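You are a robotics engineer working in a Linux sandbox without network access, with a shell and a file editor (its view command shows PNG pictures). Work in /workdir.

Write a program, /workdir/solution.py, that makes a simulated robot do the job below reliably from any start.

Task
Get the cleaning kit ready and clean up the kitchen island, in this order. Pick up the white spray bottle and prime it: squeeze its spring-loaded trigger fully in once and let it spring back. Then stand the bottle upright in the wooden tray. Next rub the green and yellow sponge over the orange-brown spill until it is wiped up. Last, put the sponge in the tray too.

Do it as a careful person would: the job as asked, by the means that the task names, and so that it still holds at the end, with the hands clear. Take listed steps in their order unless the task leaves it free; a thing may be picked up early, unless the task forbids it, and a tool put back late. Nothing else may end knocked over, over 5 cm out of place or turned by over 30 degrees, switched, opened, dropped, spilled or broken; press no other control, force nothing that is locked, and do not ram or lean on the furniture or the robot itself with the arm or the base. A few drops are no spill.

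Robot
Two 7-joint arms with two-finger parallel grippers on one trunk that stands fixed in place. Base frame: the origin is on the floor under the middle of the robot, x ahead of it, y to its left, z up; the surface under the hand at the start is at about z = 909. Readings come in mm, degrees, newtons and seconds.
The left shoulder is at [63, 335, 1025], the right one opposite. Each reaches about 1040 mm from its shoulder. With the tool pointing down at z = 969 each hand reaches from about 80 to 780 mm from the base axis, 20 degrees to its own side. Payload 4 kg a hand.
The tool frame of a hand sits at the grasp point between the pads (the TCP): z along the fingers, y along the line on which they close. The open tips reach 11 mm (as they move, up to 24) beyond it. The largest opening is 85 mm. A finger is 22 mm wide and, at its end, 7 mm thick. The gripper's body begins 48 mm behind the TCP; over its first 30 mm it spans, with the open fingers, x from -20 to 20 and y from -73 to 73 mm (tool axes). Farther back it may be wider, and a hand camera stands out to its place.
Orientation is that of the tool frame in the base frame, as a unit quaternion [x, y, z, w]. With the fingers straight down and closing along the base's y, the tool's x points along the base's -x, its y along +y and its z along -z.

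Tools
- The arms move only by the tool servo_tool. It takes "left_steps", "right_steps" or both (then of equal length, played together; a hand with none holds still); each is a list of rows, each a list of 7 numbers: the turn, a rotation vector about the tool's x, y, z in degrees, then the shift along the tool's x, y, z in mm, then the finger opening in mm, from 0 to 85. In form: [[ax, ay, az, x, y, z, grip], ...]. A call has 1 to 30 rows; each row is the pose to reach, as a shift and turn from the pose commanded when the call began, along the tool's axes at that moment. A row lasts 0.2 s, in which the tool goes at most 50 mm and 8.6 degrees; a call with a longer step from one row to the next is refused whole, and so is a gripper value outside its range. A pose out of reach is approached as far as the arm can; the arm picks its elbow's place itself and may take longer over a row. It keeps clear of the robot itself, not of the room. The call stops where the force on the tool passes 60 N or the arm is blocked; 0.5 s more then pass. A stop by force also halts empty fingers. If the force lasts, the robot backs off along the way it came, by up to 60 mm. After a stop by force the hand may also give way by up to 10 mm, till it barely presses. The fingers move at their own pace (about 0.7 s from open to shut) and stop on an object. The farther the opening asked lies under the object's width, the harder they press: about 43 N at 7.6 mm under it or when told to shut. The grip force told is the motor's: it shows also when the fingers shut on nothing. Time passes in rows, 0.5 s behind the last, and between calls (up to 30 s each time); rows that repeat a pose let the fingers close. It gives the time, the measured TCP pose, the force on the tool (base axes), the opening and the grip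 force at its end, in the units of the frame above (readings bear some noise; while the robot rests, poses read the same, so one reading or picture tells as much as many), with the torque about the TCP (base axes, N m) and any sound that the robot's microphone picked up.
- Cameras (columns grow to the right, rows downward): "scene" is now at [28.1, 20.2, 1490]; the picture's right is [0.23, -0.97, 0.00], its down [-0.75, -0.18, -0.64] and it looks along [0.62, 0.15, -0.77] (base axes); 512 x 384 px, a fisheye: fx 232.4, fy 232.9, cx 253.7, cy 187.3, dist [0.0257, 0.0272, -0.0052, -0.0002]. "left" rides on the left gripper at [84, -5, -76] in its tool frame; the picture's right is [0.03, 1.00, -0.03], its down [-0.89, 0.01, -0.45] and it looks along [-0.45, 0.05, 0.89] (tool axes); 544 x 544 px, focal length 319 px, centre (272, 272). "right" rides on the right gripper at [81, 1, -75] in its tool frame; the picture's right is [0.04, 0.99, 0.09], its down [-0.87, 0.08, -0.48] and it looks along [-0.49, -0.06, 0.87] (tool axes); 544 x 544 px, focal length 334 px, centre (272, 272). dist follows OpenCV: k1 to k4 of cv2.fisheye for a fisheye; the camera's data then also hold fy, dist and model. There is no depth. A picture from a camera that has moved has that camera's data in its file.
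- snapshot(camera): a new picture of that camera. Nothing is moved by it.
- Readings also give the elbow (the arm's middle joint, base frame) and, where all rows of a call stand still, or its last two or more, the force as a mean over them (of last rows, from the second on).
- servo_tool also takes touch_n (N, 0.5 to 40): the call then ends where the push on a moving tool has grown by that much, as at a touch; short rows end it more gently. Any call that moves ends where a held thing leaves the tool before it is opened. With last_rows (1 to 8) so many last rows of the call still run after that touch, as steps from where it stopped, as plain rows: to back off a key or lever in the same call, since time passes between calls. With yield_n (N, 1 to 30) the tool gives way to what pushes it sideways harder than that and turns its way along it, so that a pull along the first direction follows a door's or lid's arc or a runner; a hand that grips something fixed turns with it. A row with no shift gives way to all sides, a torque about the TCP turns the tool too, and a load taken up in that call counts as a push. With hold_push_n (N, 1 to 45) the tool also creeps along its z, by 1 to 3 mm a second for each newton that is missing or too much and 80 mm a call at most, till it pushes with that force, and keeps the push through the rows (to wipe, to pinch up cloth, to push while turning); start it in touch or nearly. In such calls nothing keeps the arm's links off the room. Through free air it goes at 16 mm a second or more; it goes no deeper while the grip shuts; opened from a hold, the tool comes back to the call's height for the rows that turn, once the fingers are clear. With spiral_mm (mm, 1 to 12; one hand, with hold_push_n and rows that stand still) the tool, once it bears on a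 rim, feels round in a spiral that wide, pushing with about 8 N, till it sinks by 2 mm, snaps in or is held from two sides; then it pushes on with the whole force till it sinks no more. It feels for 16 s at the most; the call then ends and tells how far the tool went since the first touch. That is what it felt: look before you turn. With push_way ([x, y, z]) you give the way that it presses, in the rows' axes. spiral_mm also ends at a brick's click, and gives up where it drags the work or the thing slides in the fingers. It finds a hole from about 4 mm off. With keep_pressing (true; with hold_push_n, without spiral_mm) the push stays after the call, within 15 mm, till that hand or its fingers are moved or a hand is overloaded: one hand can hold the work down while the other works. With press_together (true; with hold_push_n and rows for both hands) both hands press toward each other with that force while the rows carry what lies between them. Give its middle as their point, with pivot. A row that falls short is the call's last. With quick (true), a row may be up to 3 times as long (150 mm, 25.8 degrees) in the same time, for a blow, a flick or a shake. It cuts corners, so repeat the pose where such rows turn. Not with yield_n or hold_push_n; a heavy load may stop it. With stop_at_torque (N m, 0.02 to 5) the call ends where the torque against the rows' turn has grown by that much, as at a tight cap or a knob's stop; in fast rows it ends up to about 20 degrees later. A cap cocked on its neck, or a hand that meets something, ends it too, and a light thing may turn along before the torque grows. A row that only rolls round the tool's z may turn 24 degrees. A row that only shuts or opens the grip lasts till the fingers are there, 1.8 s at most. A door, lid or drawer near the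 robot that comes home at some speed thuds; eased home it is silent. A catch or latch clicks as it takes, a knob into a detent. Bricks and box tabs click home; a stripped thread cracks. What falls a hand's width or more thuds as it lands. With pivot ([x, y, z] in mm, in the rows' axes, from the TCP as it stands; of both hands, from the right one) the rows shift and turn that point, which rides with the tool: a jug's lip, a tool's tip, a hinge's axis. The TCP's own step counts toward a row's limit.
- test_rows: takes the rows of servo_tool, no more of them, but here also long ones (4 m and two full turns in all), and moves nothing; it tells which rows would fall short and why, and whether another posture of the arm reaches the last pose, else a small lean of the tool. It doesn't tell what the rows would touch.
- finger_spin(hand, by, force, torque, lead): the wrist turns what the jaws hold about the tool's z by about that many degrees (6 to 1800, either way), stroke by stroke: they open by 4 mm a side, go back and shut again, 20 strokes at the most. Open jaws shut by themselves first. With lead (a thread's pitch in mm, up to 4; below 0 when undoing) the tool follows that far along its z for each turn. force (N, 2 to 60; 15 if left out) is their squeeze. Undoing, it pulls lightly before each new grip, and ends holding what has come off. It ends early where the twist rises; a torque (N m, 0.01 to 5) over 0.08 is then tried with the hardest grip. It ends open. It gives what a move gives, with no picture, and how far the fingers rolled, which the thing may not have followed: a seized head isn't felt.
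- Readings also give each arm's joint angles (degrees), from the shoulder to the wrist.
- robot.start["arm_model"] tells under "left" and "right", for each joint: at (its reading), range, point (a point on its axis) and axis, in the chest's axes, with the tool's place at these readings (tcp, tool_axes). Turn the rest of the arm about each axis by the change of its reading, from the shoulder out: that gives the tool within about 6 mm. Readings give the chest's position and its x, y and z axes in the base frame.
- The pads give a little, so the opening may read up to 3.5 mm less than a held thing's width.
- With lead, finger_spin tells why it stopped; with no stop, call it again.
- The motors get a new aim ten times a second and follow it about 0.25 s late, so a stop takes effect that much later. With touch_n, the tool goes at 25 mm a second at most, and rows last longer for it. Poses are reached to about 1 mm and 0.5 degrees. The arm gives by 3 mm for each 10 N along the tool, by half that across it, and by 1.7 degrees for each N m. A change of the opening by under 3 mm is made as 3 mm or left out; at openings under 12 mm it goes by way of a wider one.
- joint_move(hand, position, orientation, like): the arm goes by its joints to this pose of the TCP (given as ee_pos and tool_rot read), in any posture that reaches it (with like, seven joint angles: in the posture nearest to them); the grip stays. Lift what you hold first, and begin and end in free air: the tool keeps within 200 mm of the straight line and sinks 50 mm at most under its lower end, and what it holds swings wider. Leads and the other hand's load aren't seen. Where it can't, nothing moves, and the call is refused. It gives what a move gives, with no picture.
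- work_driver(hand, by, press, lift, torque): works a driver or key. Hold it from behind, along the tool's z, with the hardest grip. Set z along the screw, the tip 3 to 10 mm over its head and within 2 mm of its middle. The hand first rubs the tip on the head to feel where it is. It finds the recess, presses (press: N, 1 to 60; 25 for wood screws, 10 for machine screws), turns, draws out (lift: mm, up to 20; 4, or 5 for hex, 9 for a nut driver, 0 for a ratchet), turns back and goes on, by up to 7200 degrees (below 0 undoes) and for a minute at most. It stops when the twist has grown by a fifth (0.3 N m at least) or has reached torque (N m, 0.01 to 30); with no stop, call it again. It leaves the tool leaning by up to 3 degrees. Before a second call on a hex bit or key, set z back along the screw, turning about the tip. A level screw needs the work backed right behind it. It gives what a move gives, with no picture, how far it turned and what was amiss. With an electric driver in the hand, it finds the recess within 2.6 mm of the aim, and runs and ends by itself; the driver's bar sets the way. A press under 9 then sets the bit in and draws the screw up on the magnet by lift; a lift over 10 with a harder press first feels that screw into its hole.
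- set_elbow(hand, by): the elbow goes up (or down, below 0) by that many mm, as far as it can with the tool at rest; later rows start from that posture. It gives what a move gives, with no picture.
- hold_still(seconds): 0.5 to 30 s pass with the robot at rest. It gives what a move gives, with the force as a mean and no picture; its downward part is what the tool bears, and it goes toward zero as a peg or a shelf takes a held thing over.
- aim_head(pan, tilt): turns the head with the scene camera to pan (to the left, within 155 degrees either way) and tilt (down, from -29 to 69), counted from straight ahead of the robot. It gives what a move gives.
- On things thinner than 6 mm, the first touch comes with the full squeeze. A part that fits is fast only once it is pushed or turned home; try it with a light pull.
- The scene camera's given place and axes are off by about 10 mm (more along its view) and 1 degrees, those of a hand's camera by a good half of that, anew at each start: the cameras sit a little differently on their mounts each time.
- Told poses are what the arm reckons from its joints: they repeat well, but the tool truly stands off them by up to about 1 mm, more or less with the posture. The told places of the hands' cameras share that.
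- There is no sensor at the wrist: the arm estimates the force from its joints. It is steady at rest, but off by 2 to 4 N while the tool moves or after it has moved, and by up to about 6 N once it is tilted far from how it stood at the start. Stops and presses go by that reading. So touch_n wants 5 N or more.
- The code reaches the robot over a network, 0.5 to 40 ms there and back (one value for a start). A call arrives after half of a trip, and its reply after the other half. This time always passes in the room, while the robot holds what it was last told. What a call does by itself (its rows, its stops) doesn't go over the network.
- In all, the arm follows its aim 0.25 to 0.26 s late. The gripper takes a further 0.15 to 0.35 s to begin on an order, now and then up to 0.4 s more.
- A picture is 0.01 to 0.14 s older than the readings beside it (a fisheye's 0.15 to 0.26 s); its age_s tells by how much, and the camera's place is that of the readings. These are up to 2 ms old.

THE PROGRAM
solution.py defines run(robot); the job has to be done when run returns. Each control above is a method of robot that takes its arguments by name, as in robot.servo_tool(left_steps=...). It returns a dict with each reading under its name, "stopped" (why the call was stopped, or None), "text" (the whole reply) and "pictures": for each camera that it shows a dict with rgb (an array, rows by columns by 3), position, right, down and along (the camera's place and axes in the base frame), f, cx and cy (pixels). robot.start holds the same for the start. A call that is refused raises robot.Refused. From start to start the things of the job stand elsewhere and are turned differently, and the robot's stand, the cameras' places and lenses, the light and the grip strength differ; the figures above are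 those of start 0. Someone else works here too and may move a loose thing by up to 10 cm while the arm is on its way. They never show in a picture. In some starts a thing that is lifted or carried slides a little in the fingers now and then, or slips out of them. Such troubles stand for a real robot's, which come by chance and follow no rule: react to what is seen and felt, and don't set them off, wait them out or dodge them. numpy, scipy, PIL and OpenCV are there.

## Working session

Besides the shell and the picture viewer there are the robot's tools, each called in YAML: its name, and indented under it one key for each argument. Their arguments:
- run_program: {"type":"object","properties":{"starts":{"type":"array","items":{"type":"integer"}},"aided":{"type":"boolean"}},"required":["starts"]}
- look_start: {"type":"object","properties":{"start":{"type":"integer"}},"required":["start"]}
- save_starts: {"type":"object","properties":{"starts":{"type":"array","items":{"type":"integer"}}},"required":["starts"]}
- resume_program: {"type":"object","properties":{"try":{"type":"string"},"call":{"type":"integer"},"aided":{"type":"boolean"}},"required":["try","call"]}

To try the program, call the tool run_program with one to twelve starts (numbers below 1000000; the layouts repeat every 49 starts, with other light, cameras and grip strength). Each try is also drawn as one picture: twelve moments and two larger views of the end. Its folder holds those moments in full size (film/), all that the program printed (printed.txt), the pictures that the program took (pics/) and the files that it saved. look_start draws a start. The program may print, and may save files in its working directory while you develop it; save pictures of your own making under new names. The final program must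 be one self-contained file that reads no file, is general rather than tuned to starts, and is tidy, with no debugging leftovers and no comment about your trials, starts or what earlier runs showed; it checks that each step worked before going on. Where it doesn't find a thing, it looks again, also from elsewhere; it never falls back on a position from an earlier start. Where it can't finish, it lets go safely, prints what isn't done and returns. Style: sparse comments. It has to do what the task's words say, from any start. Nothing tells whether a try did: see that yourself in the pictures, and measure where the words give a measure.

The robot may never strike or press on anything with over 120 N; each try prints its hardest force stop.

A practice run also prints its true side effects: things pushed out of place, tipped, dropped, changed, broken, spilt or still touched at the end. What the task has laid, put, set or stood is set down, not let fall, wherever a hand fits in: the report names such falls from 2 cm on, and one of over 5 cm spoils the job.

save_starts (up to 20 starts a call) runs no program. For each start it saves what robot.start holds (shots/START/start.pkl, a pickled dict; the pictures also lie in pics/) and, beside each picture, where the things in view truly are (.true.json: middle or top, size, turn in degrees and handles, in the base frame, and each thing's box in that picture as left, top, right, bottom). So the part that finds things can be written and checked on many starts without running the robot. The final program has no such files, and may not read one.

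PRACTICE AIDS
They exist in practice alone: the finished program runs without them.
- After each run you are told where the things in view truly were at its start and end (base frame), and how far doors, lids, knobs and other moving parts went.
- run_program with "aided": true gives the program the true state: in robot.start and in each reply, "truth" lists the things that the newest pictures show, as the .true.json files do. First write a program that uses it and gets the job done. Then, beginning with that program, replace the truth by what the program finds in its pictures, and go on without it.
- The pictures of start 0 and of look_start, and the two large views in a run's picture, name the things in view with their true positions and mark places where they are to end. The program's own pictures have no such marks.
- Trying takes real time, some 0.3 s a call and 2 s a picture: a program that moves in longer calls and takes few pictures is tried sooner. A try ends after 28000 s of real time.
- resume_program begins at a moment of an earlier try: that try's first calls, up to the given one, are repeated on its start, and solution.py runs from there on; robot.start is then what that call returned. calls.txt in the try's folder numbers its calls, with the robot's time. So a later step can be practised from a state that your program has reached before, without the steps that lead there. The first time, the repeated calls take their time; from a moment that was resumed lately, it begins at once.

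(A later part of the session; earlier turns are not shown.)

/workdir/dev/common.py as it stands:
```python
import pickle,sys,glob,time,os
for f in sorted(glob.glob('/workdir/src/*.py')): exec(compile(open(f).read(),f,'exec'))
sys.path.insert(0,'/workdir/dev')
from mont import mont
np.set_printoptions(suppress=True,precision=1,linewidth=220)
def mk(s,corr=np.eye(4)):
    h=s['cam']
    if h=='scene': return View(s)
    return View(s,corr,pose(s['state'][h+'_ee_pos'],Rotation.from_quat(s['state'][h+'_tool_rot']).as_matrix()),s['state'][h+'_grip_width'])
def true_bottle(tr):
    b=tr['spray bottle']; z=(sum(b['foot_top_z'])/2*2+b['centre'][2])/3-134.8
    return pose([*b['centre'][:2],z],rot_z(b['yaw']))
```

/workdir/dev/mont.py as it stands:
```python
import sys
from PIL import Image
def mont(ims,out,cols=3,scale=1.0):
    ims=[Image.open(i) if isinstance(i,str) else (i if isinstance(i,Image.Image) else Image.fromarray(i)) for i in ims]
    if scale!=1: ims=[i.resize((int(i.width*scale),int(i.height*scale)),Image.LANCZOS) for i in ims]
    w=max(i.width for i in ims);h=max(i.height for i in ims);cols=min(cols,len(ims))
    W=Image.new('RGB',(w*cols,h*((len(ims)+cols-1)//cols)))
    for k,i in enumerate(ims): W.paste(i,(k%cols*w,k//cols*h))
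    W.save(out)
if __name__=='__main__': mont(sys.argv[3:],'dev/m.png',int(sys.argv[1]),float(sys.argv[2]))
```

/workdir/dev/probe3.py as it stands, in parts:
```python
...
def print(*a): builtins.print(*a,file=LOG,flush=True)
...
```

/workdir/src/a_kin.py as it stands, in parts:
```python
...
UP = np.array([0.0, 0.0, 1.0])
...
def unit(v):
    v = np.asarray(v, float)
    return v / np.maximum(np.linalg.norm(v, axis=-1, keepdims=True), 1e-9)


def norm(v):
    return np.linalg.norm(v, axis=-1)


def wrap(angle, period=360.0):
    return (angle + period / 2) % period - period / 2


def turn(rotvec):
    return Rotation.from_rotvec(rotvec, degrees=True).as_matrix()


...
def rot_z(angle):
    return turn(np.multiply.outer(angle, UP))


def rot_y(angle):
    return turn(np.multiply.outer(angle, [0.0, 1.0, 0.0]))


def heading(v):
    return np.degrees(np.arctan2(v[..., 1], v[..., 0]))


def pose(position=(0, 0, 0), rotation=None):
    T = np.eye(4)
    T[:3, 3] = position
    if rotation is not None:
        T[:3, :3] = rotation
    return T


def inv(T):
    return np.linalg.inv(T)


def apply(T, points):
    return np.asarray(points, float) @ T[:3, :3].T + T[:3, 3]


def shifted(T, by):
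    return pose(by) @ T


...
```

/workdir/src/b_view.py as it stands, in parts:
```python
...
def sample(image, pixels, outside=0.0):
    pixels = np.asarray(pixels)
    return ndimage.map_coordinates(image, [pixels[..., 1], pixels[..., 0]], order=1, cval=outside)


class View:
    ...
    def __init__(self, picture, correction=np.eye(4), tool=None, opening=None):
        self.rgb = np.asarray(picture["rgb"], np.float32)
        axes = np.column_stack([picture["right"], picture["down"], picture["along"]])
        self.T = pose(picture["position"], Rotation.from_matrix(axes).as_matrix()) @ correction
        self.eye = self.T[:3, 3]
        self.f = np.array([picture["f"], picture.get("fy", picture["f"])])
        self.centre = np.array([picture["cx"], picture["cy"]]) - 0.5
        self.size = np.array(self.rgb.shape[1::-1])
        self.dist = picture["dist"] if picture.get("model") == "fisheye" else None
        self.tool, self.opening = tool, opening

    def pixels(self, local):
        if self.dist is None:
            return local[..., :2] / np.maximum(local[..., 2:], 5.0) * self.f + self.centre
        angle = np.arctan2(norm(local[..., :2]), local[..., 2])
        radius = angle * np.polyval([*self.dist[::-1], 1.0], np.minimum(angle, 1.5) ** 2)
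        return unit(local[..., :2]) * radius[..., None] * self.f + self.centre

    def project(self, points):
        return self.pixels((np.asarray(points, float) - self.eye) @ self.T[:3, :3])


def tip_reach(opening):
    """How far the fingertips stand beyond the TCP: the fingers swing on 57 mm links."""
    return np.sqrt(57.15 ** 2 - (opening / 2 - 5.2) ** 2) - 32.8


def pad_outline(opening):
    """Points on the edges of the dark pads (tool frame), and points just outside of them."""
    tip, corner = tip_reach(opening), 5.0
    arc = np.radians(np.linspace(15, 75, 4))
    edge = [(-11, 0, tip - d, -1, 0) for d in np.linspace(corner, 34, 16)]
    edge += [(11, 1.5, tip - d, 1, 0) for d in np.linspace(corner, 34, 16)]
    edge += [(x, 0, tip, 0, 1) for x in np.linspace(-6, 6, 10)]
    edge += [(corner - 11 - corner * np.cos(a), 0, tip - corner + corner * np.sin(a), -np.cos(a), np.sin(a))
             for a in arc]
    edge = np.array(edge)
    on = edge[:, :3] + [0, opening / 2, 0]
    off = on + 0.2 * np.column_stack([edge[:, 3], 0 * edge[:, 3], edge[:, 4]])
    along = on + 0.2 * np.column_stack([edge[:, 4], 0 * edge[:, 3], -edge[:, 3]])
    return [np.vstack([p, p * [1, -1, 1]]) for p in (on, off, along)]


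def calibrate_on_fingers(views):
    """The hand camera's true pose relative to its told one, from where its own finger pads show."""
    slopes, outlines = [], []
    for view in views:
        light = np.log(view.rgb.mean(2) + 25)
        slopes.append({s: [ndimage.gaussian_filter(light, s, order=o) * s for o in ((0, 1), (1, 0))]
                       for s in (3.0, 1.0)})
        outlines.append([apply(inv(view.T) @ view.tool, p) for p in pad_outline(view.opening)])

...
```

View /workdir/dev/m.png

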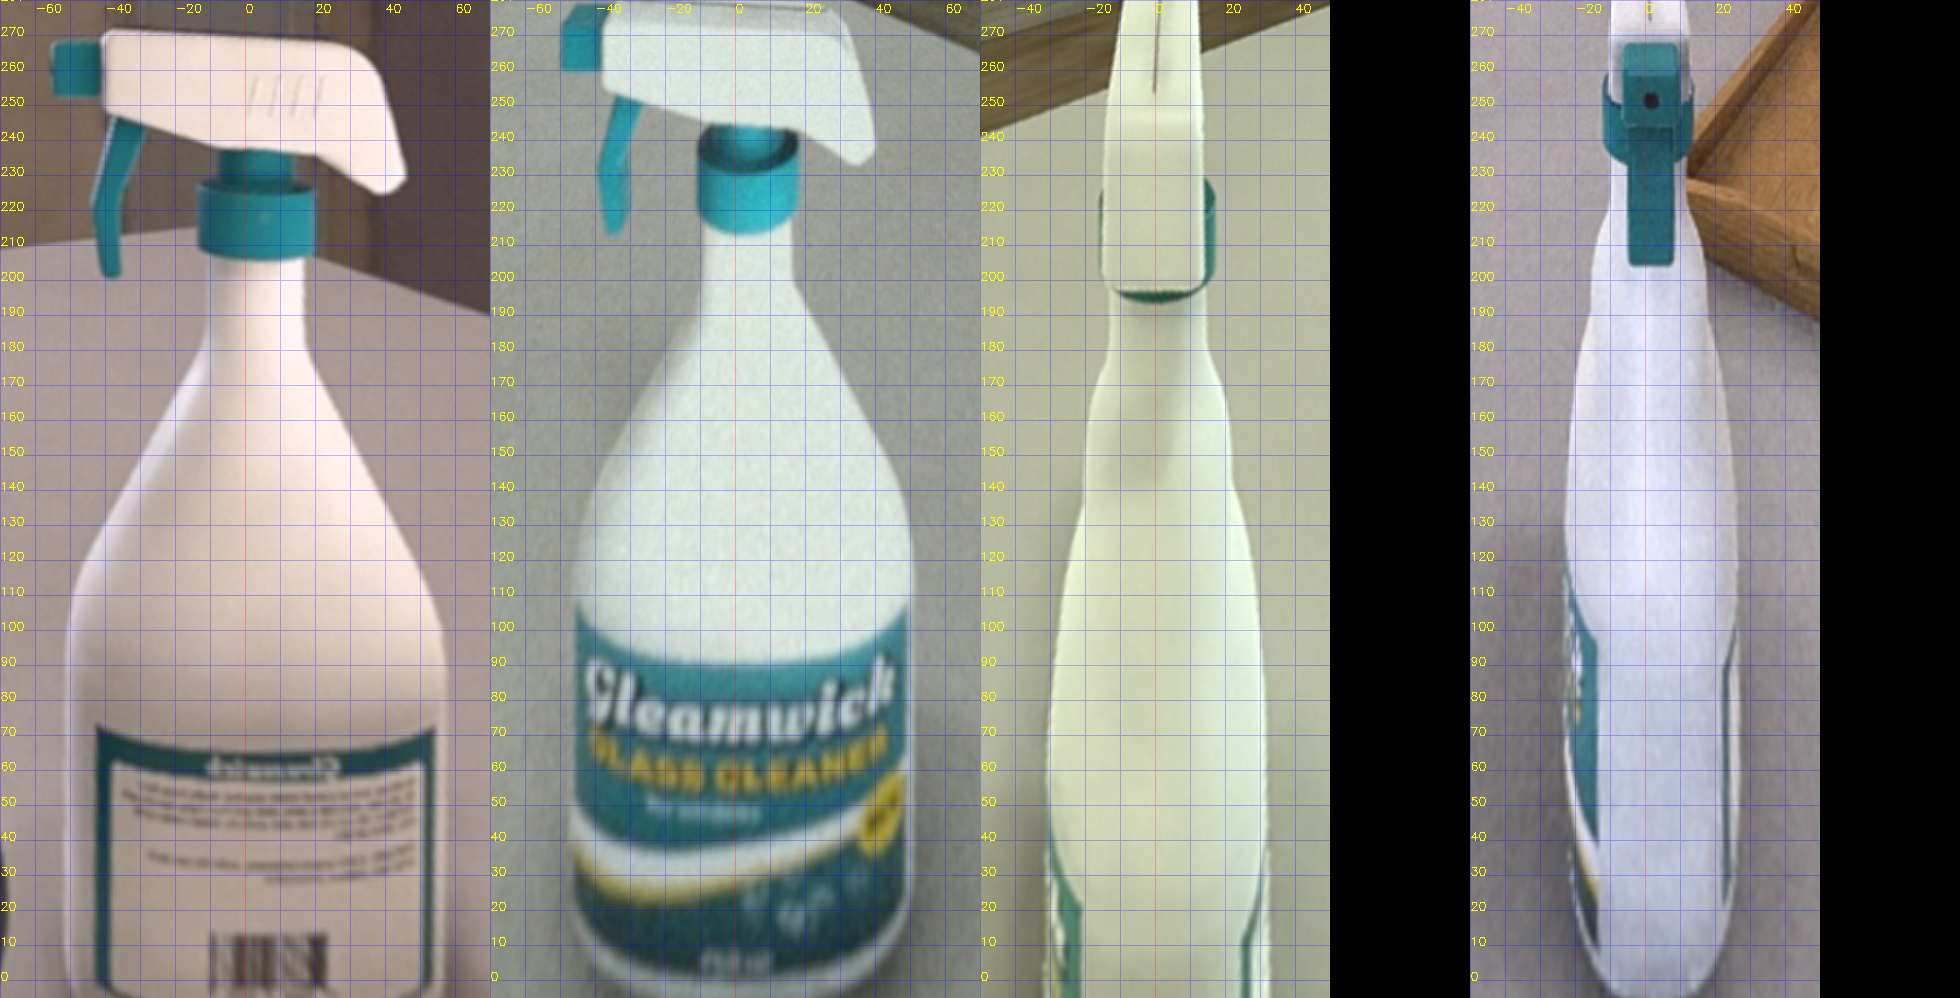

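```bash
cd /workdir && cat > dev/col.py <<'E'
exec(open('dev/common.py').read())
np.set_printoptions(precision=2)
BV=pickle.load(open('dev/bv.pkl','rb'));CAL=pickle.load(open('dev/cal6.pkl','rb'))
def col(v,P):
    u=v.project(P);ok=np.all((u>2)&(u<v.size-3),-1)
    if v.tool is not None: ok&=u[:,1]<300
    if ok.sum()<1: return np.full(3,np.nan)
    return np.median([sample(v.rgb[...,c],u[ok]) for c in range(3)],1)
R={};tops=[]
for d in sorted(glob.glob('runs/006_*')):
    A=pickle.load(open(d+'/shots.pkl','rb'));tr=A[-1]['truth'];B=true_bottle(tr);z0=B[2,3];ws=[]
    for s in A:
        v=mk(s,CAL.get((d,s['cam']),np.eye(4)))
        w=col(v,np.array([(x,y,z0) for x in range(450,950,25) for y in range(-400,400,25)]))
        if s['cam']=='left' and np.isfinite(w[0]): ws.append(np.r_[np.log(w[[0,2]]/w[1]),np.log(w[1])])
        j=np.random.randn(30,3)*[1,1,0]
        for n,P in(('green',np.array([*tr['sponge']['centre'][:2],tr['sponge']['top_z']])+8*j),('wood',np.array(tr['serving tray']['top'])+40*j),('teal',apply(B,[[2.5,0,215]])+unit((v.eye-B[:3,3])*[1,1,0])*16)):
            c=col(v,P)/w*150+10;R.setdefault((n,s['cam']=='scene'),[]).append([np.log(c[0]/c[1]),np.log(c[2]/c[1]),c[1]/160])
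        if s['cam']=='scene' and s['tag']==0:
            X,Y=np.meshgrid(np.arange(1400,100,-4),np.arange(1000,-1000,-4),indexing='ij')
            tops.append(np.clip(cv2.remap(v.rgb,v.project(np.dstack([X,Y,X*0+z0])).astype('f4'),None,1)/w*150,0,255).astype('u1'))
    print(d[9:],np.median(ws,0),np.percentile(ws,85,0)-np.percentile(ws,15,0))
for k,r in R.items(): print(k,*np.nanpercentile(r,[3,15,50,85,97],axis=0).T)
mont(tops,'dev/m.png',4)
# unrolled labels
out=[]
for e in (2,2.5,3):
  for sg in(-1,1):
    X,Z=np.meshgrid(np.arange(-52.9,53,1/3),np.arange(110,0,-1/3));Y=sg*29*(1-abs(X/53)**e)**(1/e)
    P=np.dstack([X+2.5,Y,Z]);N=unit(np.dstack([np.sign(X)*abs(X/53)**(e-1)/53,sg*abs(Y/29)**(e-1)/29,0*X]));acc=0;W=1e-6
    for d,s,C in BV:
        v=mk(s,C);B=true_bottle(s['truth']);w=np.clip((unit(apply(inv(B),v.eye)-P)*N).sum(-1)-.2,0,1)[...,None]
        acc=acc+w*cv2.remap(v.rgb,v.project(apply(B,P)).astype('f4'),None,1);W=W+w
    im=np.clip(acc/W*1.3,0,255).astype('u1');im[::30,::2]=(255,0,0);im[::2,9::30]=(255,0,0);out.append(im)
mont(out,'dev/m2.png',6)
E
python3 dev/col.py
```

```text
start1 [ 0.14 -0.03  5.04] [0.17 0.31 0.26]
start17 [ 0.05 -0.06  5.01] [0.01 0.02 0.07]
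start21 [-0.01 -0.15  5.21] [0.01 0.01 0.12]
start22 [ 0.02 -0.01  5.05] [0.03 0.02 0.16]
start28 [-0.02 -0.03  4.98] [0.01 0.02 0.1 ]
start29 [0.09 0.01 4.89] [0.23 0.23 0.31]
start35 [ 0.11 -0.04  4.92] [0.2  0.45 0.32]
start4 [ 0.04 -0.03  5.05] [0.01 0.01 0.11]
start40 [-0.02 -0.06  5.18] [0.01 0.01 0.09]
start46 [-0.02 -0.1   5.16] [0.01 0.   0.06]
start7 [ 0.07 -0.08  5.14] [0.03 0.02 0.16]
start9 [-0.01 -0.04  5.1 ] [0.1  0.01 0.18]
('green', True) [-0.61 -0.57 -0.49 -0.41 -0.2 ] [-0.45 -0.4  -0.34 -0.25 -0.15] [0.55 0.57 0.61 0.64 0.76]
('wood', True) [0.19 0.21 0.22 0.24 0.24] [-0.44 -0.43 -0.34 -0.3  -0.27] [0.71 0.75 0.79 0.83 0.84]
('teal', True) [-0.95 -0.88 -0.27 -0.06 -0.03] [-0.01 -0.    0.03  0.07  0.08] [0.46 0.5  0.8  1.15 1.31]
('green', False) [-0.67 -0.61 -0.52 -0.47 -0.38] [-0.42 -0.35 -0.33 -0.3  -0.28] [0.53 0.54 0.57 0.61 0.62]
('wood', False) [0.02 0.07 0.21 0.23 0.27] [-0.53 -0.44 -0.36 -0.23 -0.02] [0.7  0.73 0.8  0.96 1.01]
('teal', False) [-1.27 -1.08 -0.9  -0.18 -0.  ] [-0.04 -0.    0.05  0.13  0.46] [0.52 0.57 0.75 1.08 1.36]
```

View /workdir/dev/m.png

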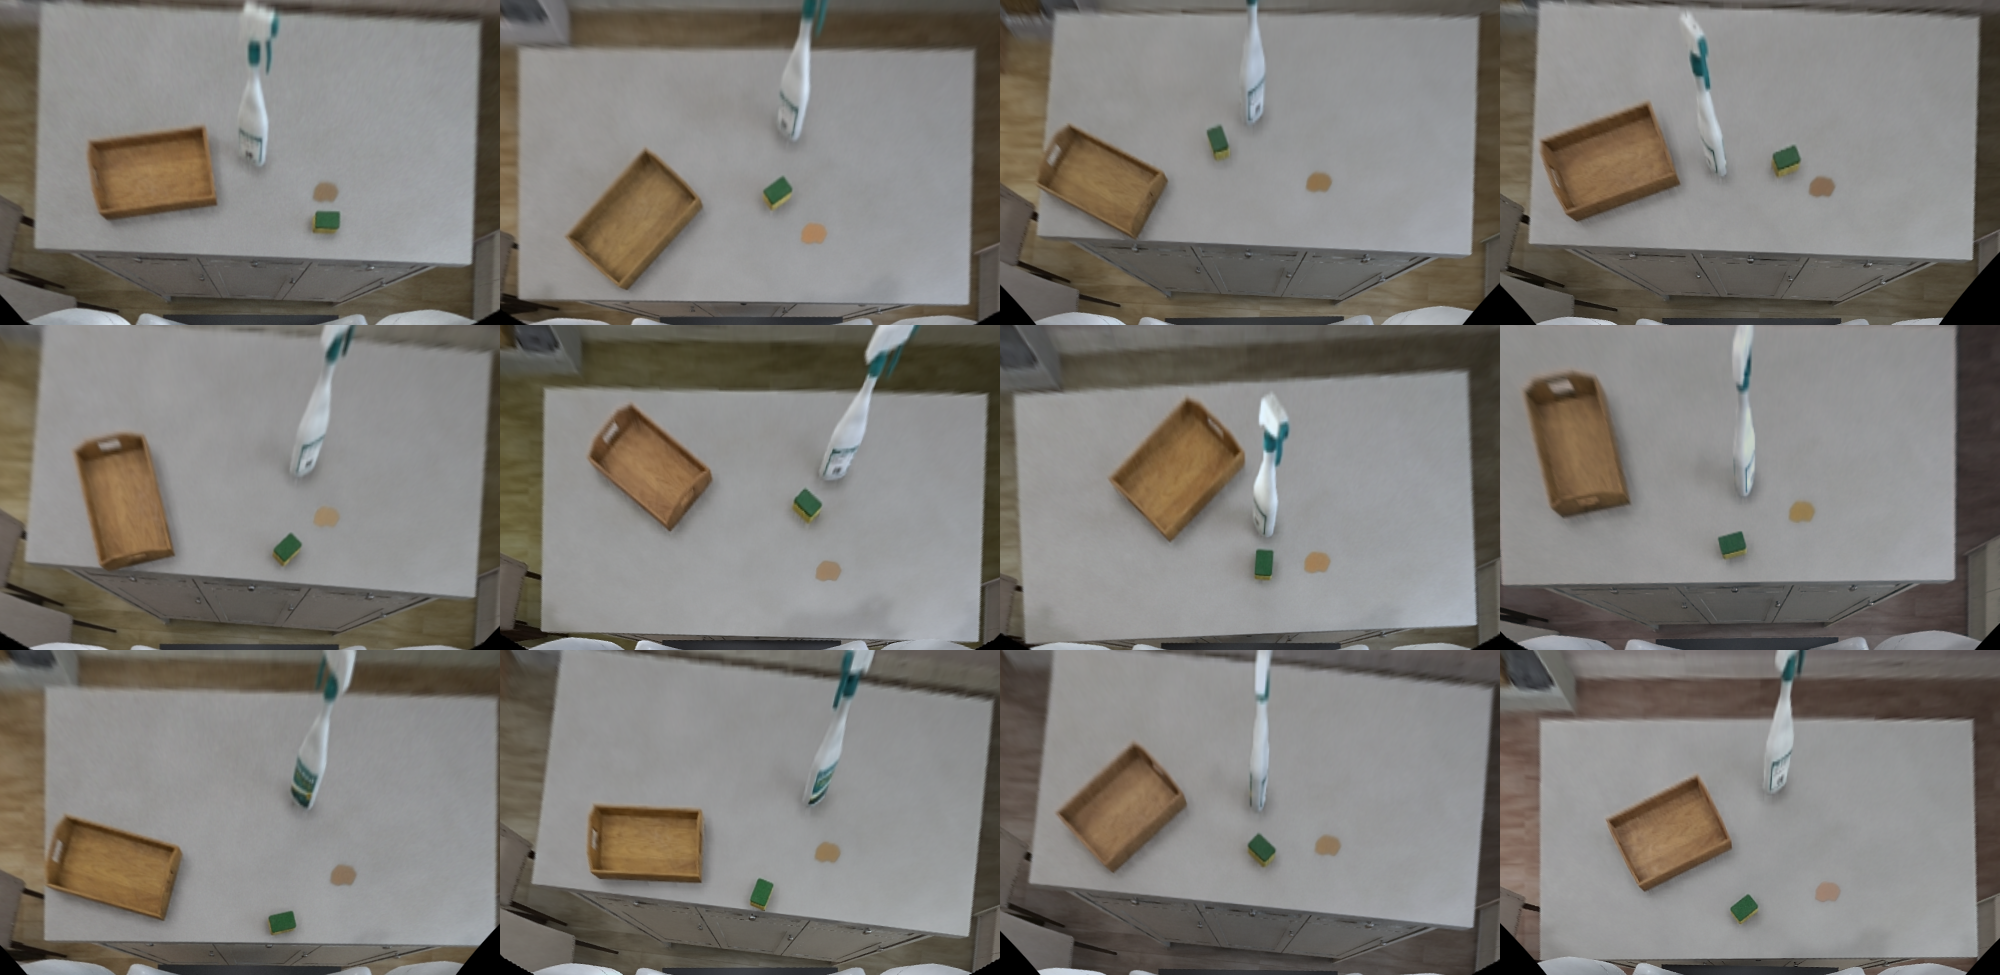

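View /workdir/dev/m2.png

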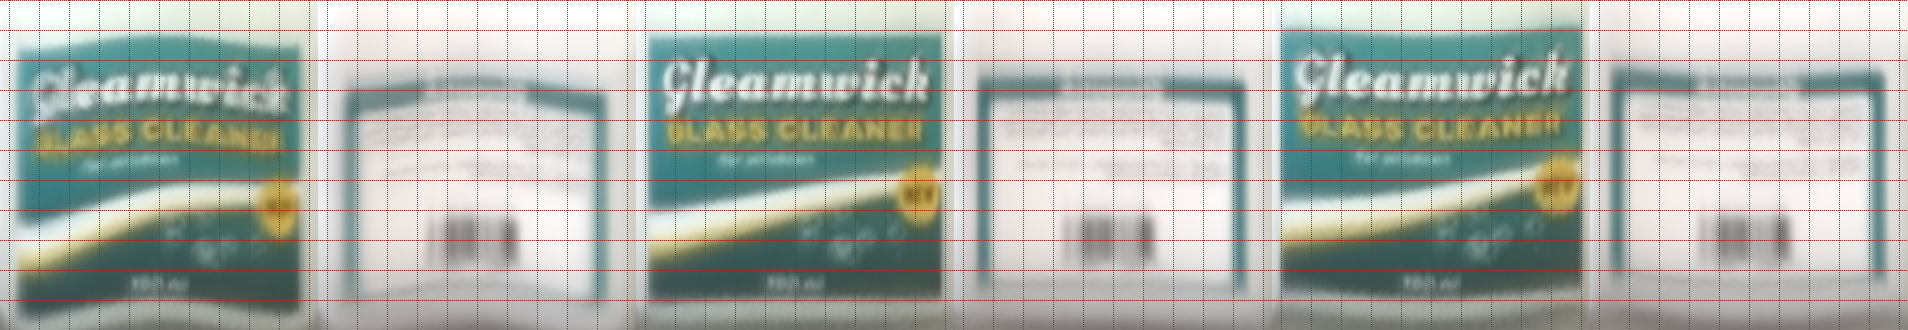

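```bash
cd /workdir && python3 - <<'E'
s=open('src/b_view.py').read()
s=s.replace('''        return self.pixels((np.asarray(points, float) - self.eye) @ self.T[:3, :3])
''','''        return self.pixels((np.asarray(points, float) - self.eye) @ self.T[:3, :3])

    def hide(self, points):
        """Marks the image of these points' hull as blocked by the robot."""
        if np.any((points - self.eye) @ self.T[:3, 2] > 20):
            hull = cv2.convexHull(np.clip(self.project(points), -3e3, 3e3).astype(np.int32))
            cv2.fillConvexPoly(self.open, hull, 0)

    def commonest_colour(self, points):
        at = self.project(points)
        at = at[sample(self.open, at) > 0.9]
        soft = cv2.blur(self.rgb, (5, 5))
        colours = np.log(np.column_stack([sample(soft[..., c], at) for c in range(3)]) + 1)
        colours = colours[(colours.mean(1) > 3.5) & (colours[:, 0] - colours[:, 2] < 0.5)]
        if len(colours) < 15:
            return None
        alike = norm((colours[:, None] - colours) @ [[1, 0, 0], [-1, -1, 0.3], [0, 1, 0]]) < 0.05
        return np.exp(np.median(colours[alike[alike.sum(1).argmax()]], 0))

    def balance(self, worktop):
        """Colour measures relative to the worktop's colour, which takes out light and colour cast."""
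        self.log = np.log(cv2.GaussianBlur(self.rgb, (0, 0), 0.7) / np.float32(worktop) * 0.94 + 0.06)
        self.light = self.log[..., 1]
        self.red, self.blue = self.log[..., 0] - self.light, self.log[..., 2] - self.light
        self.teal = (np.clip((-self.red - 0.1) / 0.3, 0, 1) * self.open * (self.light > -1.5)
                     * np.clip((self.blue - 0.25 * self.red + 0.1) / 0.08, 0, 1)
                     * np.clip((0.15 - self.blue - 0.4 * self.red) / 0.08, 0, 1)).astype(np.float32)


def box_corners(xs, ys, zs):
    return np.array(list(itertools.product(xs, ys, zs)), float)
''')
s=s.replace('''        self.tool, self.opening = tool, opening
''','''        self.tool, self.opening = tool, opening
        self.open = np.ones(self.rgb.shape[:2], np.float32)
        if tool is not None:
            for part in gripper_parts(opening):
                self.hide(apply(tool, part))
''')
s=s.replace('''def pad_outline(''','''def gripper_parts(opening):
    tip, y = tip_reach(opening), opening / 2
    finger = np.vstack([box_corners((-12, 12), (y - 1, y + 9), (tip + 1, tip - 39)),
                        box_corners((-9, 9), (y + 15,), (tip - 10, tip - 39))])
    links = np.vstack([box_corners((-20, 20), (y + 3, y + 35), (tip - 38,)),
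                       box_corners((-20, 20), (5, 75), (-85,))])
    palm = box_corners((-38, 38), (-40, 40), (-74, -90))
    return [palm] + [part * [1, side, 1] for part in (finger, links) for side in (1, -1)]


def pad_outline(''')
open('src/b_view.py','w').write(s)
E
cat > src/c_bottle.py <<'E'


# ---------------------------------------------------------------- the bottle
# Its frame: origin under the middle of its foot, z up the neck, the nozzle toward -x.

BODY = ((0, 49, 25), (7, 53, 29), (100, 53, 29), (115, 50, 28), (130, 42, 25), (150, 31, 21), (182, 13.3, 13.3))
COLLAR_RADIUS = 16.3
TRIGGER_PIVOT = np.array([-35.3, 0.0, 248.0])
TRIGGER_TRAVEL = 20.0
BOTTLE_MIDDLE = np.array([0.0, 0.0, 130.0])
WHITE, TEAL = 1, 2


def ring(z, a, b, count=24):
    power = 1.0 if a == b else 0.8
    angle = np.linspace(0, 2 * np.pi, count, endpoint=False)
    round_ = np.column_stack([np.cos(angle), np.sin(angle)])
    return np.column_stack([np.sign(round_) * abs(round_) ** power * [a, b], np.full(count, z)])


def slab(profile, half):
    return np.array([(x, y, z) for x, z in profile for y in (-half, half)], float)


def label_strips(side, xs, bottom, top):
    xs = np.asarray(xs, float)
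    ys = side * 29.2 * (1 - abs(xs / 53.2) ** 2.5) ** 0.4
    low, high = (np.column_stack([xs, ys, np.interp(xs, np.linspace(xs[0], xs[-1], len(z)), z)])
                 for z in (bottom, top))
    return [(np.array([low[k], low[k + 1], high[k + 1], high[k]]), side * unit(np.cross(UP, low[k + 1] - low[k])))
            for k in range(len(xs) - 1)]


FRONT_LABEL = (-49, -43, -33, -18, 0, 18, 33, 43, 49)
LABELS = (label_strips(-1, FRONT_LABEL, (38, 53), (98,)) + label_strips(-1, FRONT_LABEL, (10,), (24, 31, 38, 37))
          + label_strips(1, (-40, -30, -15, 0, 15, 30, 40), (77,), (85,))
          + label_strips(1, (-44.5, -40), (14,), (85,)) + label_strips(1, (40, 44.5), (14,), (85,)))
BELLY = np.vstack([ring(*r) for r in BODY[:5]])
SHOULDER = np.vstack([ring(*r) for r in BODY[4:]])
NECK, COLLAR, STEM = (np.vstack([ring(z, r, r, 16) for z in zs]) for zs, r in
                      (((182, 207), 13.3), ((207, 226), COLLAR_RADIUS), ((226, 238), 10.5)))
HEAD = slab(((-44, 249), (-44, 269.5), (18, 267), (18, 236), (-12, 238)), 12)
SPUR = slab(((18, 236), (18, 267), (27, 265), (34, 258), (41, 229), (39, 226), (33, 226)), 12)
NOZZLE = slab(((-58, 252), (-58, 267.5), (-44, 267.5), (-44, 252)), 7.5)
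TRIGGER = (slab(((-39, 247), (-31.5, 245), (-39, 222), (-45, 221)), 6.5),
           slab(((-39, 222), (-45, 221), (-43, 203), (-38.5, 203)), 6.5))
BOTTLE_HULL = np.vstack([BELLY, HEAD, SPUR, NOZZLE])


def bottle_parts(eye, squeeze):
    """The bottle's convex parts with their colours, from far to near as seen from `eye`."""
    def stack(low, high, seen_from_high):
        return low + high if seen_from_high else high + low

    x, _, z = eye
    trigger = [((p - TRIGGER_PIVOT) @ rot_y(squeeze) + TRIGGER_PIVOT, TEAL) for p in TRIGGER]
    top = stack([(NECK, WHITE)], [(COLLAR, TEAL), (STEM, TEAL)], z > 207)
    top = stack(stack(trigger, top, x > -20), [(HEAD, WHITE)], z > 240)
    top = stack([(NOZZLE, TEAL)], stack(top, [(SPUR, WHITE)], x > 17), x > -44)
    labels = [(strip, TEAL) for strip, normal in LABELS if unit(eye - strip[0]) @ normal > 0.12]
    return stack([(BELLY, WHITE), (SHOULDER, WHITE)] + labels, top, z > 195)


class BottleSketch:
    """The bottle as it would show in a view, drawn in a window round it."""

    def __init__(self, view, T, squeeze=0.0):
        self.view, self.parts = view, []
        outline = view.project(apply(T, BOTTLE_HULL))
        self.low = np.clip(np.floor(outline.min(0)) - 6, -200, view.size + 190).astype(int)
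        self.shape = np.clip(np.ceil(outline.max(0)) + 7, -190, view.size + 200).astype(int) - self.low
        self.zoom = 4 if self.shape.max() < 150 else 2
        self.ids = np.zeros(self.shape[::-1] * self.zoom, np.uint8)
        for k, (points, colour) in enumerate(bottle_parts(apply(inv(T), view.eye), squeeze), 1):
            at = np.clip(view.project(apply(T, points)), -3e3, 3e3)
            hull = cv2.convexHull(at.astype(np.float32), returnPoints=False)[:, 0]
            cv2.fillConvexPoly(self.ids, np.round(self.fine(at[hull]) * 16).astype(np.int32), k, shift=4)
            self.parts.append((points[hull], at[hull], colour))
        self.colours = np.array([0] + [part[2] for part in self.parts])

    def fine(self, at):
        return (at - self.low + 0.5) * self.zoom - 0.5

    def part_at(self, at):
        column, row = np.clip(np.round(self.fine(at)), 0, self.shape * self.zoom - 1).astype(int).T
        return self.ids[row, column]

    def mask(self, colour):
        return cv2.resize(np.float32(self.colours == colour)[self.ids], tuple(self.shape), interpolation=cv2.INTER_AREA)

    def window(self, image, margin=0):
        move = np.float32([[1, 0, margin - self.low[0]], [0, 1, margin - self.low[1]]])
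        return cv2.warpAffine(image, move, tuple(self.shape + 2 * margin))

    def edges(self):
        """Model points on visible edges, their outward image normals, and which of them bound teal."""
        rows = []
        for k, (points, at, _) in enumerate(self.parts, 1):
            run = np.roll(at, -1, 0) - at
            ends = np.r_[0, np.cumsum(norm(run))]
            place = np.interp(np.arange(0.5, ends[-1], 6 / self.zoom), ends, np.arange(len(ends)))
            i, share = place.astype(int) % len(at), (place % 1)[:, None]
            rows.append(np.column_stack([points[i] * (1 - share) + np.roll(points, -1, 0)[i] * share,
                                         at[i] + run[i] * share, unit(run[i][:, ::-1] * [1, -1]), np.full(len(i), k)]))
        rows = np.vstack(rows)
        at, normal, own = rows[:, 3:5], rows[:, 5:7], rows[:, 7].astype(int)
        inner, outer = self.part_at(at - normal * 1.5 / self.zoom), self.part_at(at + normal * 3 / self.zoom)
        keep = (inner == own) & (self.colours[outer] < self.colours[own])
        keep &= sample(self.view.open, at + 2 * normal) * sample(self.view.open, at - 2 * normal) > 0.9
        return rows[keep, :3], normal[keep], self.colours[own[keep]] == TEAL

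    def likeness(self):
        drawn = cv2.GaussianBlur(self.mask(TEAL) * self.window(self.view.open), (0, 0), 1.0)
        seen = cv2.GaussianBlur(self.window(self.view.teal), (0, 0), 0.7)
        return float((drawn * seen).sum() / np.sqrt(((drawn ** 2).sum() + 2) * ((seen ** 2).sum() + 2)))


def slide_bottle(view, T, within, level=True):
    """Shifts a guess, by up to `within` mm across the view, to where its teal parts match best."""
    middle = apply(T, BOTTLE_MIDDLE)
    if (middle - view.eye) @ view.T[:3, 2] < 30:
        return T
    sketch = BottleSketch(view, T)
    scale = view.f[0] / norm(middle - view.eye)
    margin, blur = int(min(within * scale, 300)) + 2, max(1.0, min(within / 10, 4) * scale)
    drawn = cv2.GaussianBlur(sketch.mask(TEAL), (0, 0), blur)
    seen = cv2.GaussianBlur(sketch.window(view.teal, margin), (0, 0), blur)
    energy = cv2.matchTemplate(seen ** 2, np.ones_like(drawn), cv2.TM_CCORR)
    match = cv2.matchTemplate(seen, drawn, cv2.TM_CCORR) / np.sqrt(abs(energy) + (drawn ** 2).sum() + 1)
    if match.max() < 1e-3:
        return T
    target = view.project(middle) + np.array(np.unravel_index(match.argmax(), match.shape)[::-1]) - margin
    ways = np.eye(3)[:2] if level else view.T[:3, :2].T
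    moved = middle.copy()
    for _ in range(4):
        J = view.project(moved + ways) - view.project(moved)
        moved += np.linalg.solve(J @ J.T + (0.15 * scale) ** 2 * np.eye(2), J @ (target - view.project(moved))) @ ways
    return shifted(T, moved - middle)


def refine_bottle(views, guess, spread, squeeze=0.0, reaches=(10, 8, 6, 5, 4, 3, 2, 2)):
    """Pulls the model's edges onto the pictures'. `spread` is the prior: shifts in mm, turns in degrees."""
    middle = apply(guess, BOTTLE_MIDDLE)

    def placed(x):
        return pose(middle + x[:3], turn(x[3:])) @ shifted(guess, -middle)

    x, prior = np.zeros(6), np.diag(1 / np.square(spread, dtype=float))
    for reach in reaches:
        A, b, support = prior.copy(), -prior @ x, []
        offsets = np.arange(-reach - 0.75, reach + 0.8, 0.5)
        for view in views:
            points, normal, teal = BottleSketch(view, placed(x), squeeze).edges()
            if not len(points):
                continue
            at = view.project(apply(placed(x), points))
            line = at[:, None] + offsets[:, None] * normal[:, None]
            colour = np.stack([sample(view.log[..., c], line) for c in range(3)], -1)
            pale = (colour[..., 1] > -0.8) & (np.ptp(colour, axis=-1) < 0.3)
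            change = np.tanh(norm(np.diff(colour, axis=1)) * pale[:, :-1] / 0.12)
            strength = np.where(teal[:, None], -np.diff(sample(view.teal, line), axis=1) / 0.2, change)
            strength *= ndimage.minimum_filter1d(sample(view.open, line), 5, axis=1)[:, 1:] > 0.9
            mid = offsets[1:] - 0.25
            best = (strength * np.exp(-0.5 * (mid / reach) ** 2)).argmax(1)
            peak = np.maximum(strength, 1e-3) ** 2 * (abs(mid - mid[best, None]) < 1.1)
            miss = peak @ mid / peak.sum(1)
            weight = np.clip(strength[np.arange(len(best)), best] * 3 - 0.3, 0, 1) / (1 + (2 * miss / reach) ** 2) ** 2
            support += list(weight > 0.2)
            weight *= np.where(teal, 0.3, 0.15) / reach
            J = np.column_stack([((view.project(apply(placed(x + 0.01 * e), points)) - at) * normal).sum(1) / 0.01
                                 for e in np.eye(6)])
            A, b = A + J.T * weight @ J, b + J.T * weight @ miss
        x = x + np.linalg.solve(A, b)
    likeness = np.mean([BottleSketch(view, placed(x), squeeze).likeness() for view in views])
    return placed(x), 0.6 * likeness + 0.4 * np.sum(support) / max(len(support), 40)


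def search_bottle(view, guesses, within, spread, level=True, tries=4):
    slid = []
    for T in guesses:
        T = slide_bottle(view, slide_bottle(view, T, within, level), 20, level)
        slid.append((BottleSketch(view, T).likeness(), T))
    slid.sort(key=lambda item: -item[0])
    reaches = (10, 8, 6, 5, 4, 3, 3, 2, 2) if view.dist is None else (3, 3, 2, 2, 2)
    return max((refine_bottle([view], T, spread, reaches=reaches) for _, T in slid[:tries]), key=lambda fit: fit[1])


def standing_guesses(foot):
    return [pose(foot, rot_z(yaw)) for yaw in np.arange(0.0, 360, 20)]


def lying_guesses(under_middle):
    turns = [rot_z(yaw) @ turn([roll, 0, 0]) for yaw in np.arange(0.0, 360, 12) for roll in (90, -90)]
    return [pose(under_middle + 29 * UP - R @ BOTTLE_MIDDLE, R) for R in turns]
E
cat >> dev/common.py <<'E'
def bal(v,z0=910):
    w=v.commonest_colour(np.array([(x,y,z0) for x in range(400,1100,35) for y in range(-600,600,35)]))
    v.balance(w if w is not None else [150,150,150]);return v
def draw(v,T,sq=0,z=1):
    im=cv2.resize(v.rgb.astype('u1'),None,fx=z,fy=z,interpolation=cv2.INTER_CUBIC)
    P,n,t=BottleSketch(v,T,sq).edges()
    for u,k in zip(v.project(apply(T,P)),t): cv2.circle(im,tuple(int(x) for x in (u+.5)*z),0 if z>1 else 1,(255,0,0) if k else (0,0,255),-1)
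    return im
E
cat > dev/t_b.py <<'E'
exec(open('dev/common.py').read())
BV=pickle.load(open('dev/bv.pkl','rb'));rng=np.random.default_rng(0);E=[];ims=[]
t=time.time()
for k,(d,s,C) in enumerate(BV[::2]):
    v=bal(mk(s,C));B=true_bottle(s['truth'])@pose([2.5,0,0])
    T,sc=search_bottle(v,standing_guesses(B[:3,3]+rng.normal(size=3)*[30,30,6]),130,[30,30,10,.05,.05,20])
    e=np.r_[T[:3,3]-B[:3,3],wrap(heading(T[:3,0])-heading(B[:3,0])),sc*100];E.append(e)
    if norm(e[:4])>6: print(k,d,e,apply(inv(B),v.eye));ims.append(draw(v,T))
print((time.time()-t)/len(E));print(np.percentile(E,[0,5,25,50,75,95,100],axis=0))
if ims: mont(ims[:6],'dev/m.png',3)
E
python3 dev/t_b.py
```

```text
53 runs/006_start46 [ 1.4 -5.6  2.4 -0.8 64.5] [-229.1   29.4  364.4]
55 runs/006_start46 [ 2.2 -3.4 -5.3  0.4 79.3] [-338.1  -74.8  460.9]
58 runs/006_start46 [ 5.8  2.9 -6.3  0.6 74.8] [-200.3 -282.8  462.9]
59 runs/006_start7 [ 2.6 -4.5 -3.9  0.3 65.5] [ 189.5 -133.7  364.8]
71 runs/006_start35 [ 2.1 -2.4  0.8  5.1 79.7] [-48.  257.6 270.1]
72 runs/006_start35 [ 6.7 -7.  -1.3 -8.7 68.3] [-189.6   77.6  230.5]
0.45518170317558393
[[-3.4 -7.  -6.3 -8.7 55.5]
 [-2.3 -3.  -3.8 -1.1 66.6]
 [-1.  -1.8 -2.3 -0.5 76.7]
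 [ 0.2 -0.6 -1.6  0.  80.9]
 [ 1.5  0.4 -1.   0.4 83.9]
 [ 2.6  2.  -0.   1.2 87.2]
 [ 6.7  3.1  2.4  5.1 89.3]]
```

View /workdir/dev/m.png

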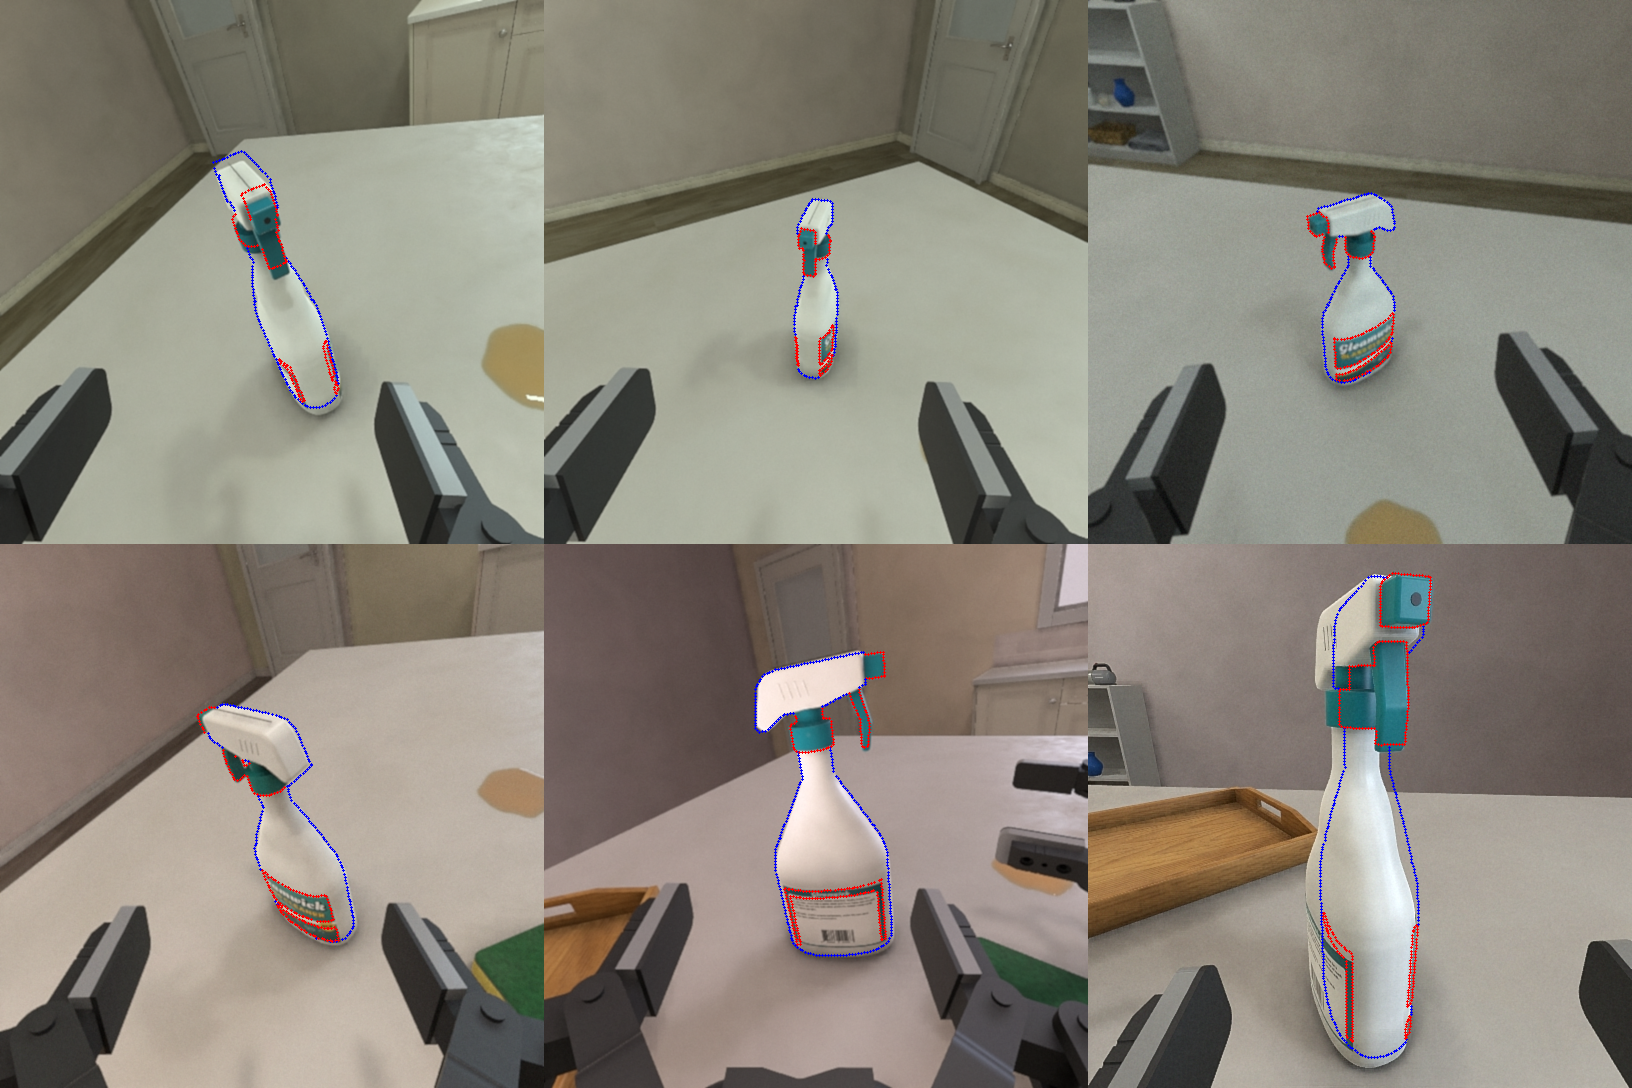

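```bash
cd /workdir && python3 - <<'E'
s=open('src/c_bottle.py').read()
s=s.replace("squeeze=0.0, reaches=(10, 8, 6, 5, 4, 3, 2, 2)):","squeeze=0.0, within=14.0):")
s=s.replace('''    for reach in reaches:
        A, b, support = prior.copy(), -prior @ x, []
        offsets = np.arange(-reach - 0.75, reach + 0.8, 0.5)
        for view in views:
''','''    for share in (1, 1, 0.8, 0.7, 0.6, 0.5, 0.4, 0.3, 0.2, 0.15, 0.1, 0.1):
        A, b, support = prior.copy(), -prior @ x, []
        for view in views:
            reach = np.clip(share * within * view.f[0] / norm(middle - view.eye), 2, 35)
            offsets = np.arange(-reach - 0.75, reach + 0.8, 0.5)
''')
s=s.replace('''    reaches = (10, 8, 6, 5, 4, 3, 3, 2, 2) if view.dist is None else (3, 3, 2, 2, 2)
    return max((refine_bottle([view], T, spread, reaches=reaches) for _, T in slid[:tries]), key=lambda fit: fit[1])
''','''    fits = [refine_bottle([view], T, spread) for _, T in slid[:tries]]
    best = max(fits, key=lambda fit: fit[1])[0]
    fits += [refine_bottle([view], best @ pose(rotation=rot_z(spin)), spread, within=8) for spin in (-6, 0, 6)]
    return max(fits, key=lambda fit: fit[1])
''')
s=s.replace("            support += list(weight > 0.2)\n","            support += list(weight > 0.2)\n            if 'RES' in globals(): RES[:] = [points, miss * norm(apply(placed(x), points) - view.eye) / view.f[0], weight.copy(), teal, normal]  #DEV\n")
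open('src/c_bottle.py','w').write(s)
E
cat > dev/t_b2.py <<'E'
exec(open('dev/common.py').read())
BV=pickle.load(open('dev/bv.pkl','rb'));RES=[];A=[]
for d,s,C in BV:
    v=bal(mk(s,C));B=true_bottle(s['truth'])@pose([2.5,0,0])
    refine_bottle([v],B,[.3,.3,.15,.01,.01,.2],within=25);A.append(np.column_stack(RES))
A=np.vstack(A);A=A[A[:,4]>.02]
P,m,t,n=A[:,:3],A[:,3],A[:,5]>0,A[:,6:]
f=lambda k:f'{np.median(m[k]):5.1f}' if k.sum()>8 else '    -'
for z in (0,2,8,30,60,90,103,112,120,130,140,150,160,170,180,190,207):
    k=~t&(P[:,2]>=z)&(P[:,2]<z+8);a=abs(wrap(heading(P),180));print(z,f(k&(a<20)),f(k&(a>20)&(a<45)),f(k&(a>45)))
for nm,k in dict(head=~t&(P[:,2]>220)&(P[:,0]<18),spur=~t&(P[:,2]>220)&(P[:,0]>18),noz=t&(P[:,2]>250),trig=t&(P[:,2]<250)&(P[:,2]>200)&(P[:,0]<-25),col=t&(P[:,2]>200)&(P[:,0]>-25),fl=t&(P[:,2]<100)&(P[:,1]<0)&((P[:,2]>97)|(P[:,2]<11)|(abs(P[:,0])>48)),bl=t&(P[:,2]<100)&(P[:,1]>0)).items():
    print(nm,'up',f(k&(n[:,1]<-.7)),'down',f(k&(n[:,1]>.7)),'side',f(k&(abs(n[:,1])<.5)))
E
python3 dev/t_b2.py; python3 dev/t_b.py
```

```text
0   0.9   0.7   1.1
2   0.8   0.7   1.2
8   0.4   0.6  -0.4
30   0.4   0.8  -0.2
60   0.3  -0.1  -0.1
90   0.4   0.3  -0.1
103  -0.4  -0.2  -0.4
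112  -1.3  -1.3  -0.8
120  -1.8  -1.9     -
130  -1.4  -2.0  -1.4
140  -1.4  -1.7  -0.9
150  -1.2  -0.9   0.3
160  -0.9  -0.4   0.9
170  -0.6  -0.4   0.3
180   0.6   0.7   0.5
190   0.4   0.4   0.2
207     -     -     -
head up  -1.1 down  -0.1 side  -0.4
spur up  -1.2 down  -0.6 side  -1.5
noz up  -1.6 down   0.6 side  -0.4
trig up  -1.3 down   1.5 side   0.2
col up  -1.2 down  -0.3 side  -0.2
fl up  -0.4 down  -1.7 side  -0.5
bl up  -0.7 down  -0.6 side  -0.5
55 runs/006_start46 [ 2.3 -3.5 -5.5  0.4 78.9] [-338.1  -74.8  460.9]
58 runs/006_start46 [ 5.8  3.2 -6.3  1.2 75.4] [-200.3 -282.8  462.9]
59 runs/006_start7 [ 3.2 -5.1 -4.2  0.4 66.3] [ 189.5 -133.7  364.8]
0.6924840064897929
[[-2.7 -5.2 -6.3 -1.3 53.7]
 [-2.  -2.9 -3.9 -0.9 69.8]
 [-1.1 -1.7 -2.4 -0.5 78. ]
 [ 0.1 -0.6 -1.7 -0.  81.5]
 [ 1.   0.4 -1.1  0.4 84.1]
 [ 2.8  1.7 -0.4  1.  87.4]
 [ 5.8  3.4  1.   1.6 89.1]]
```

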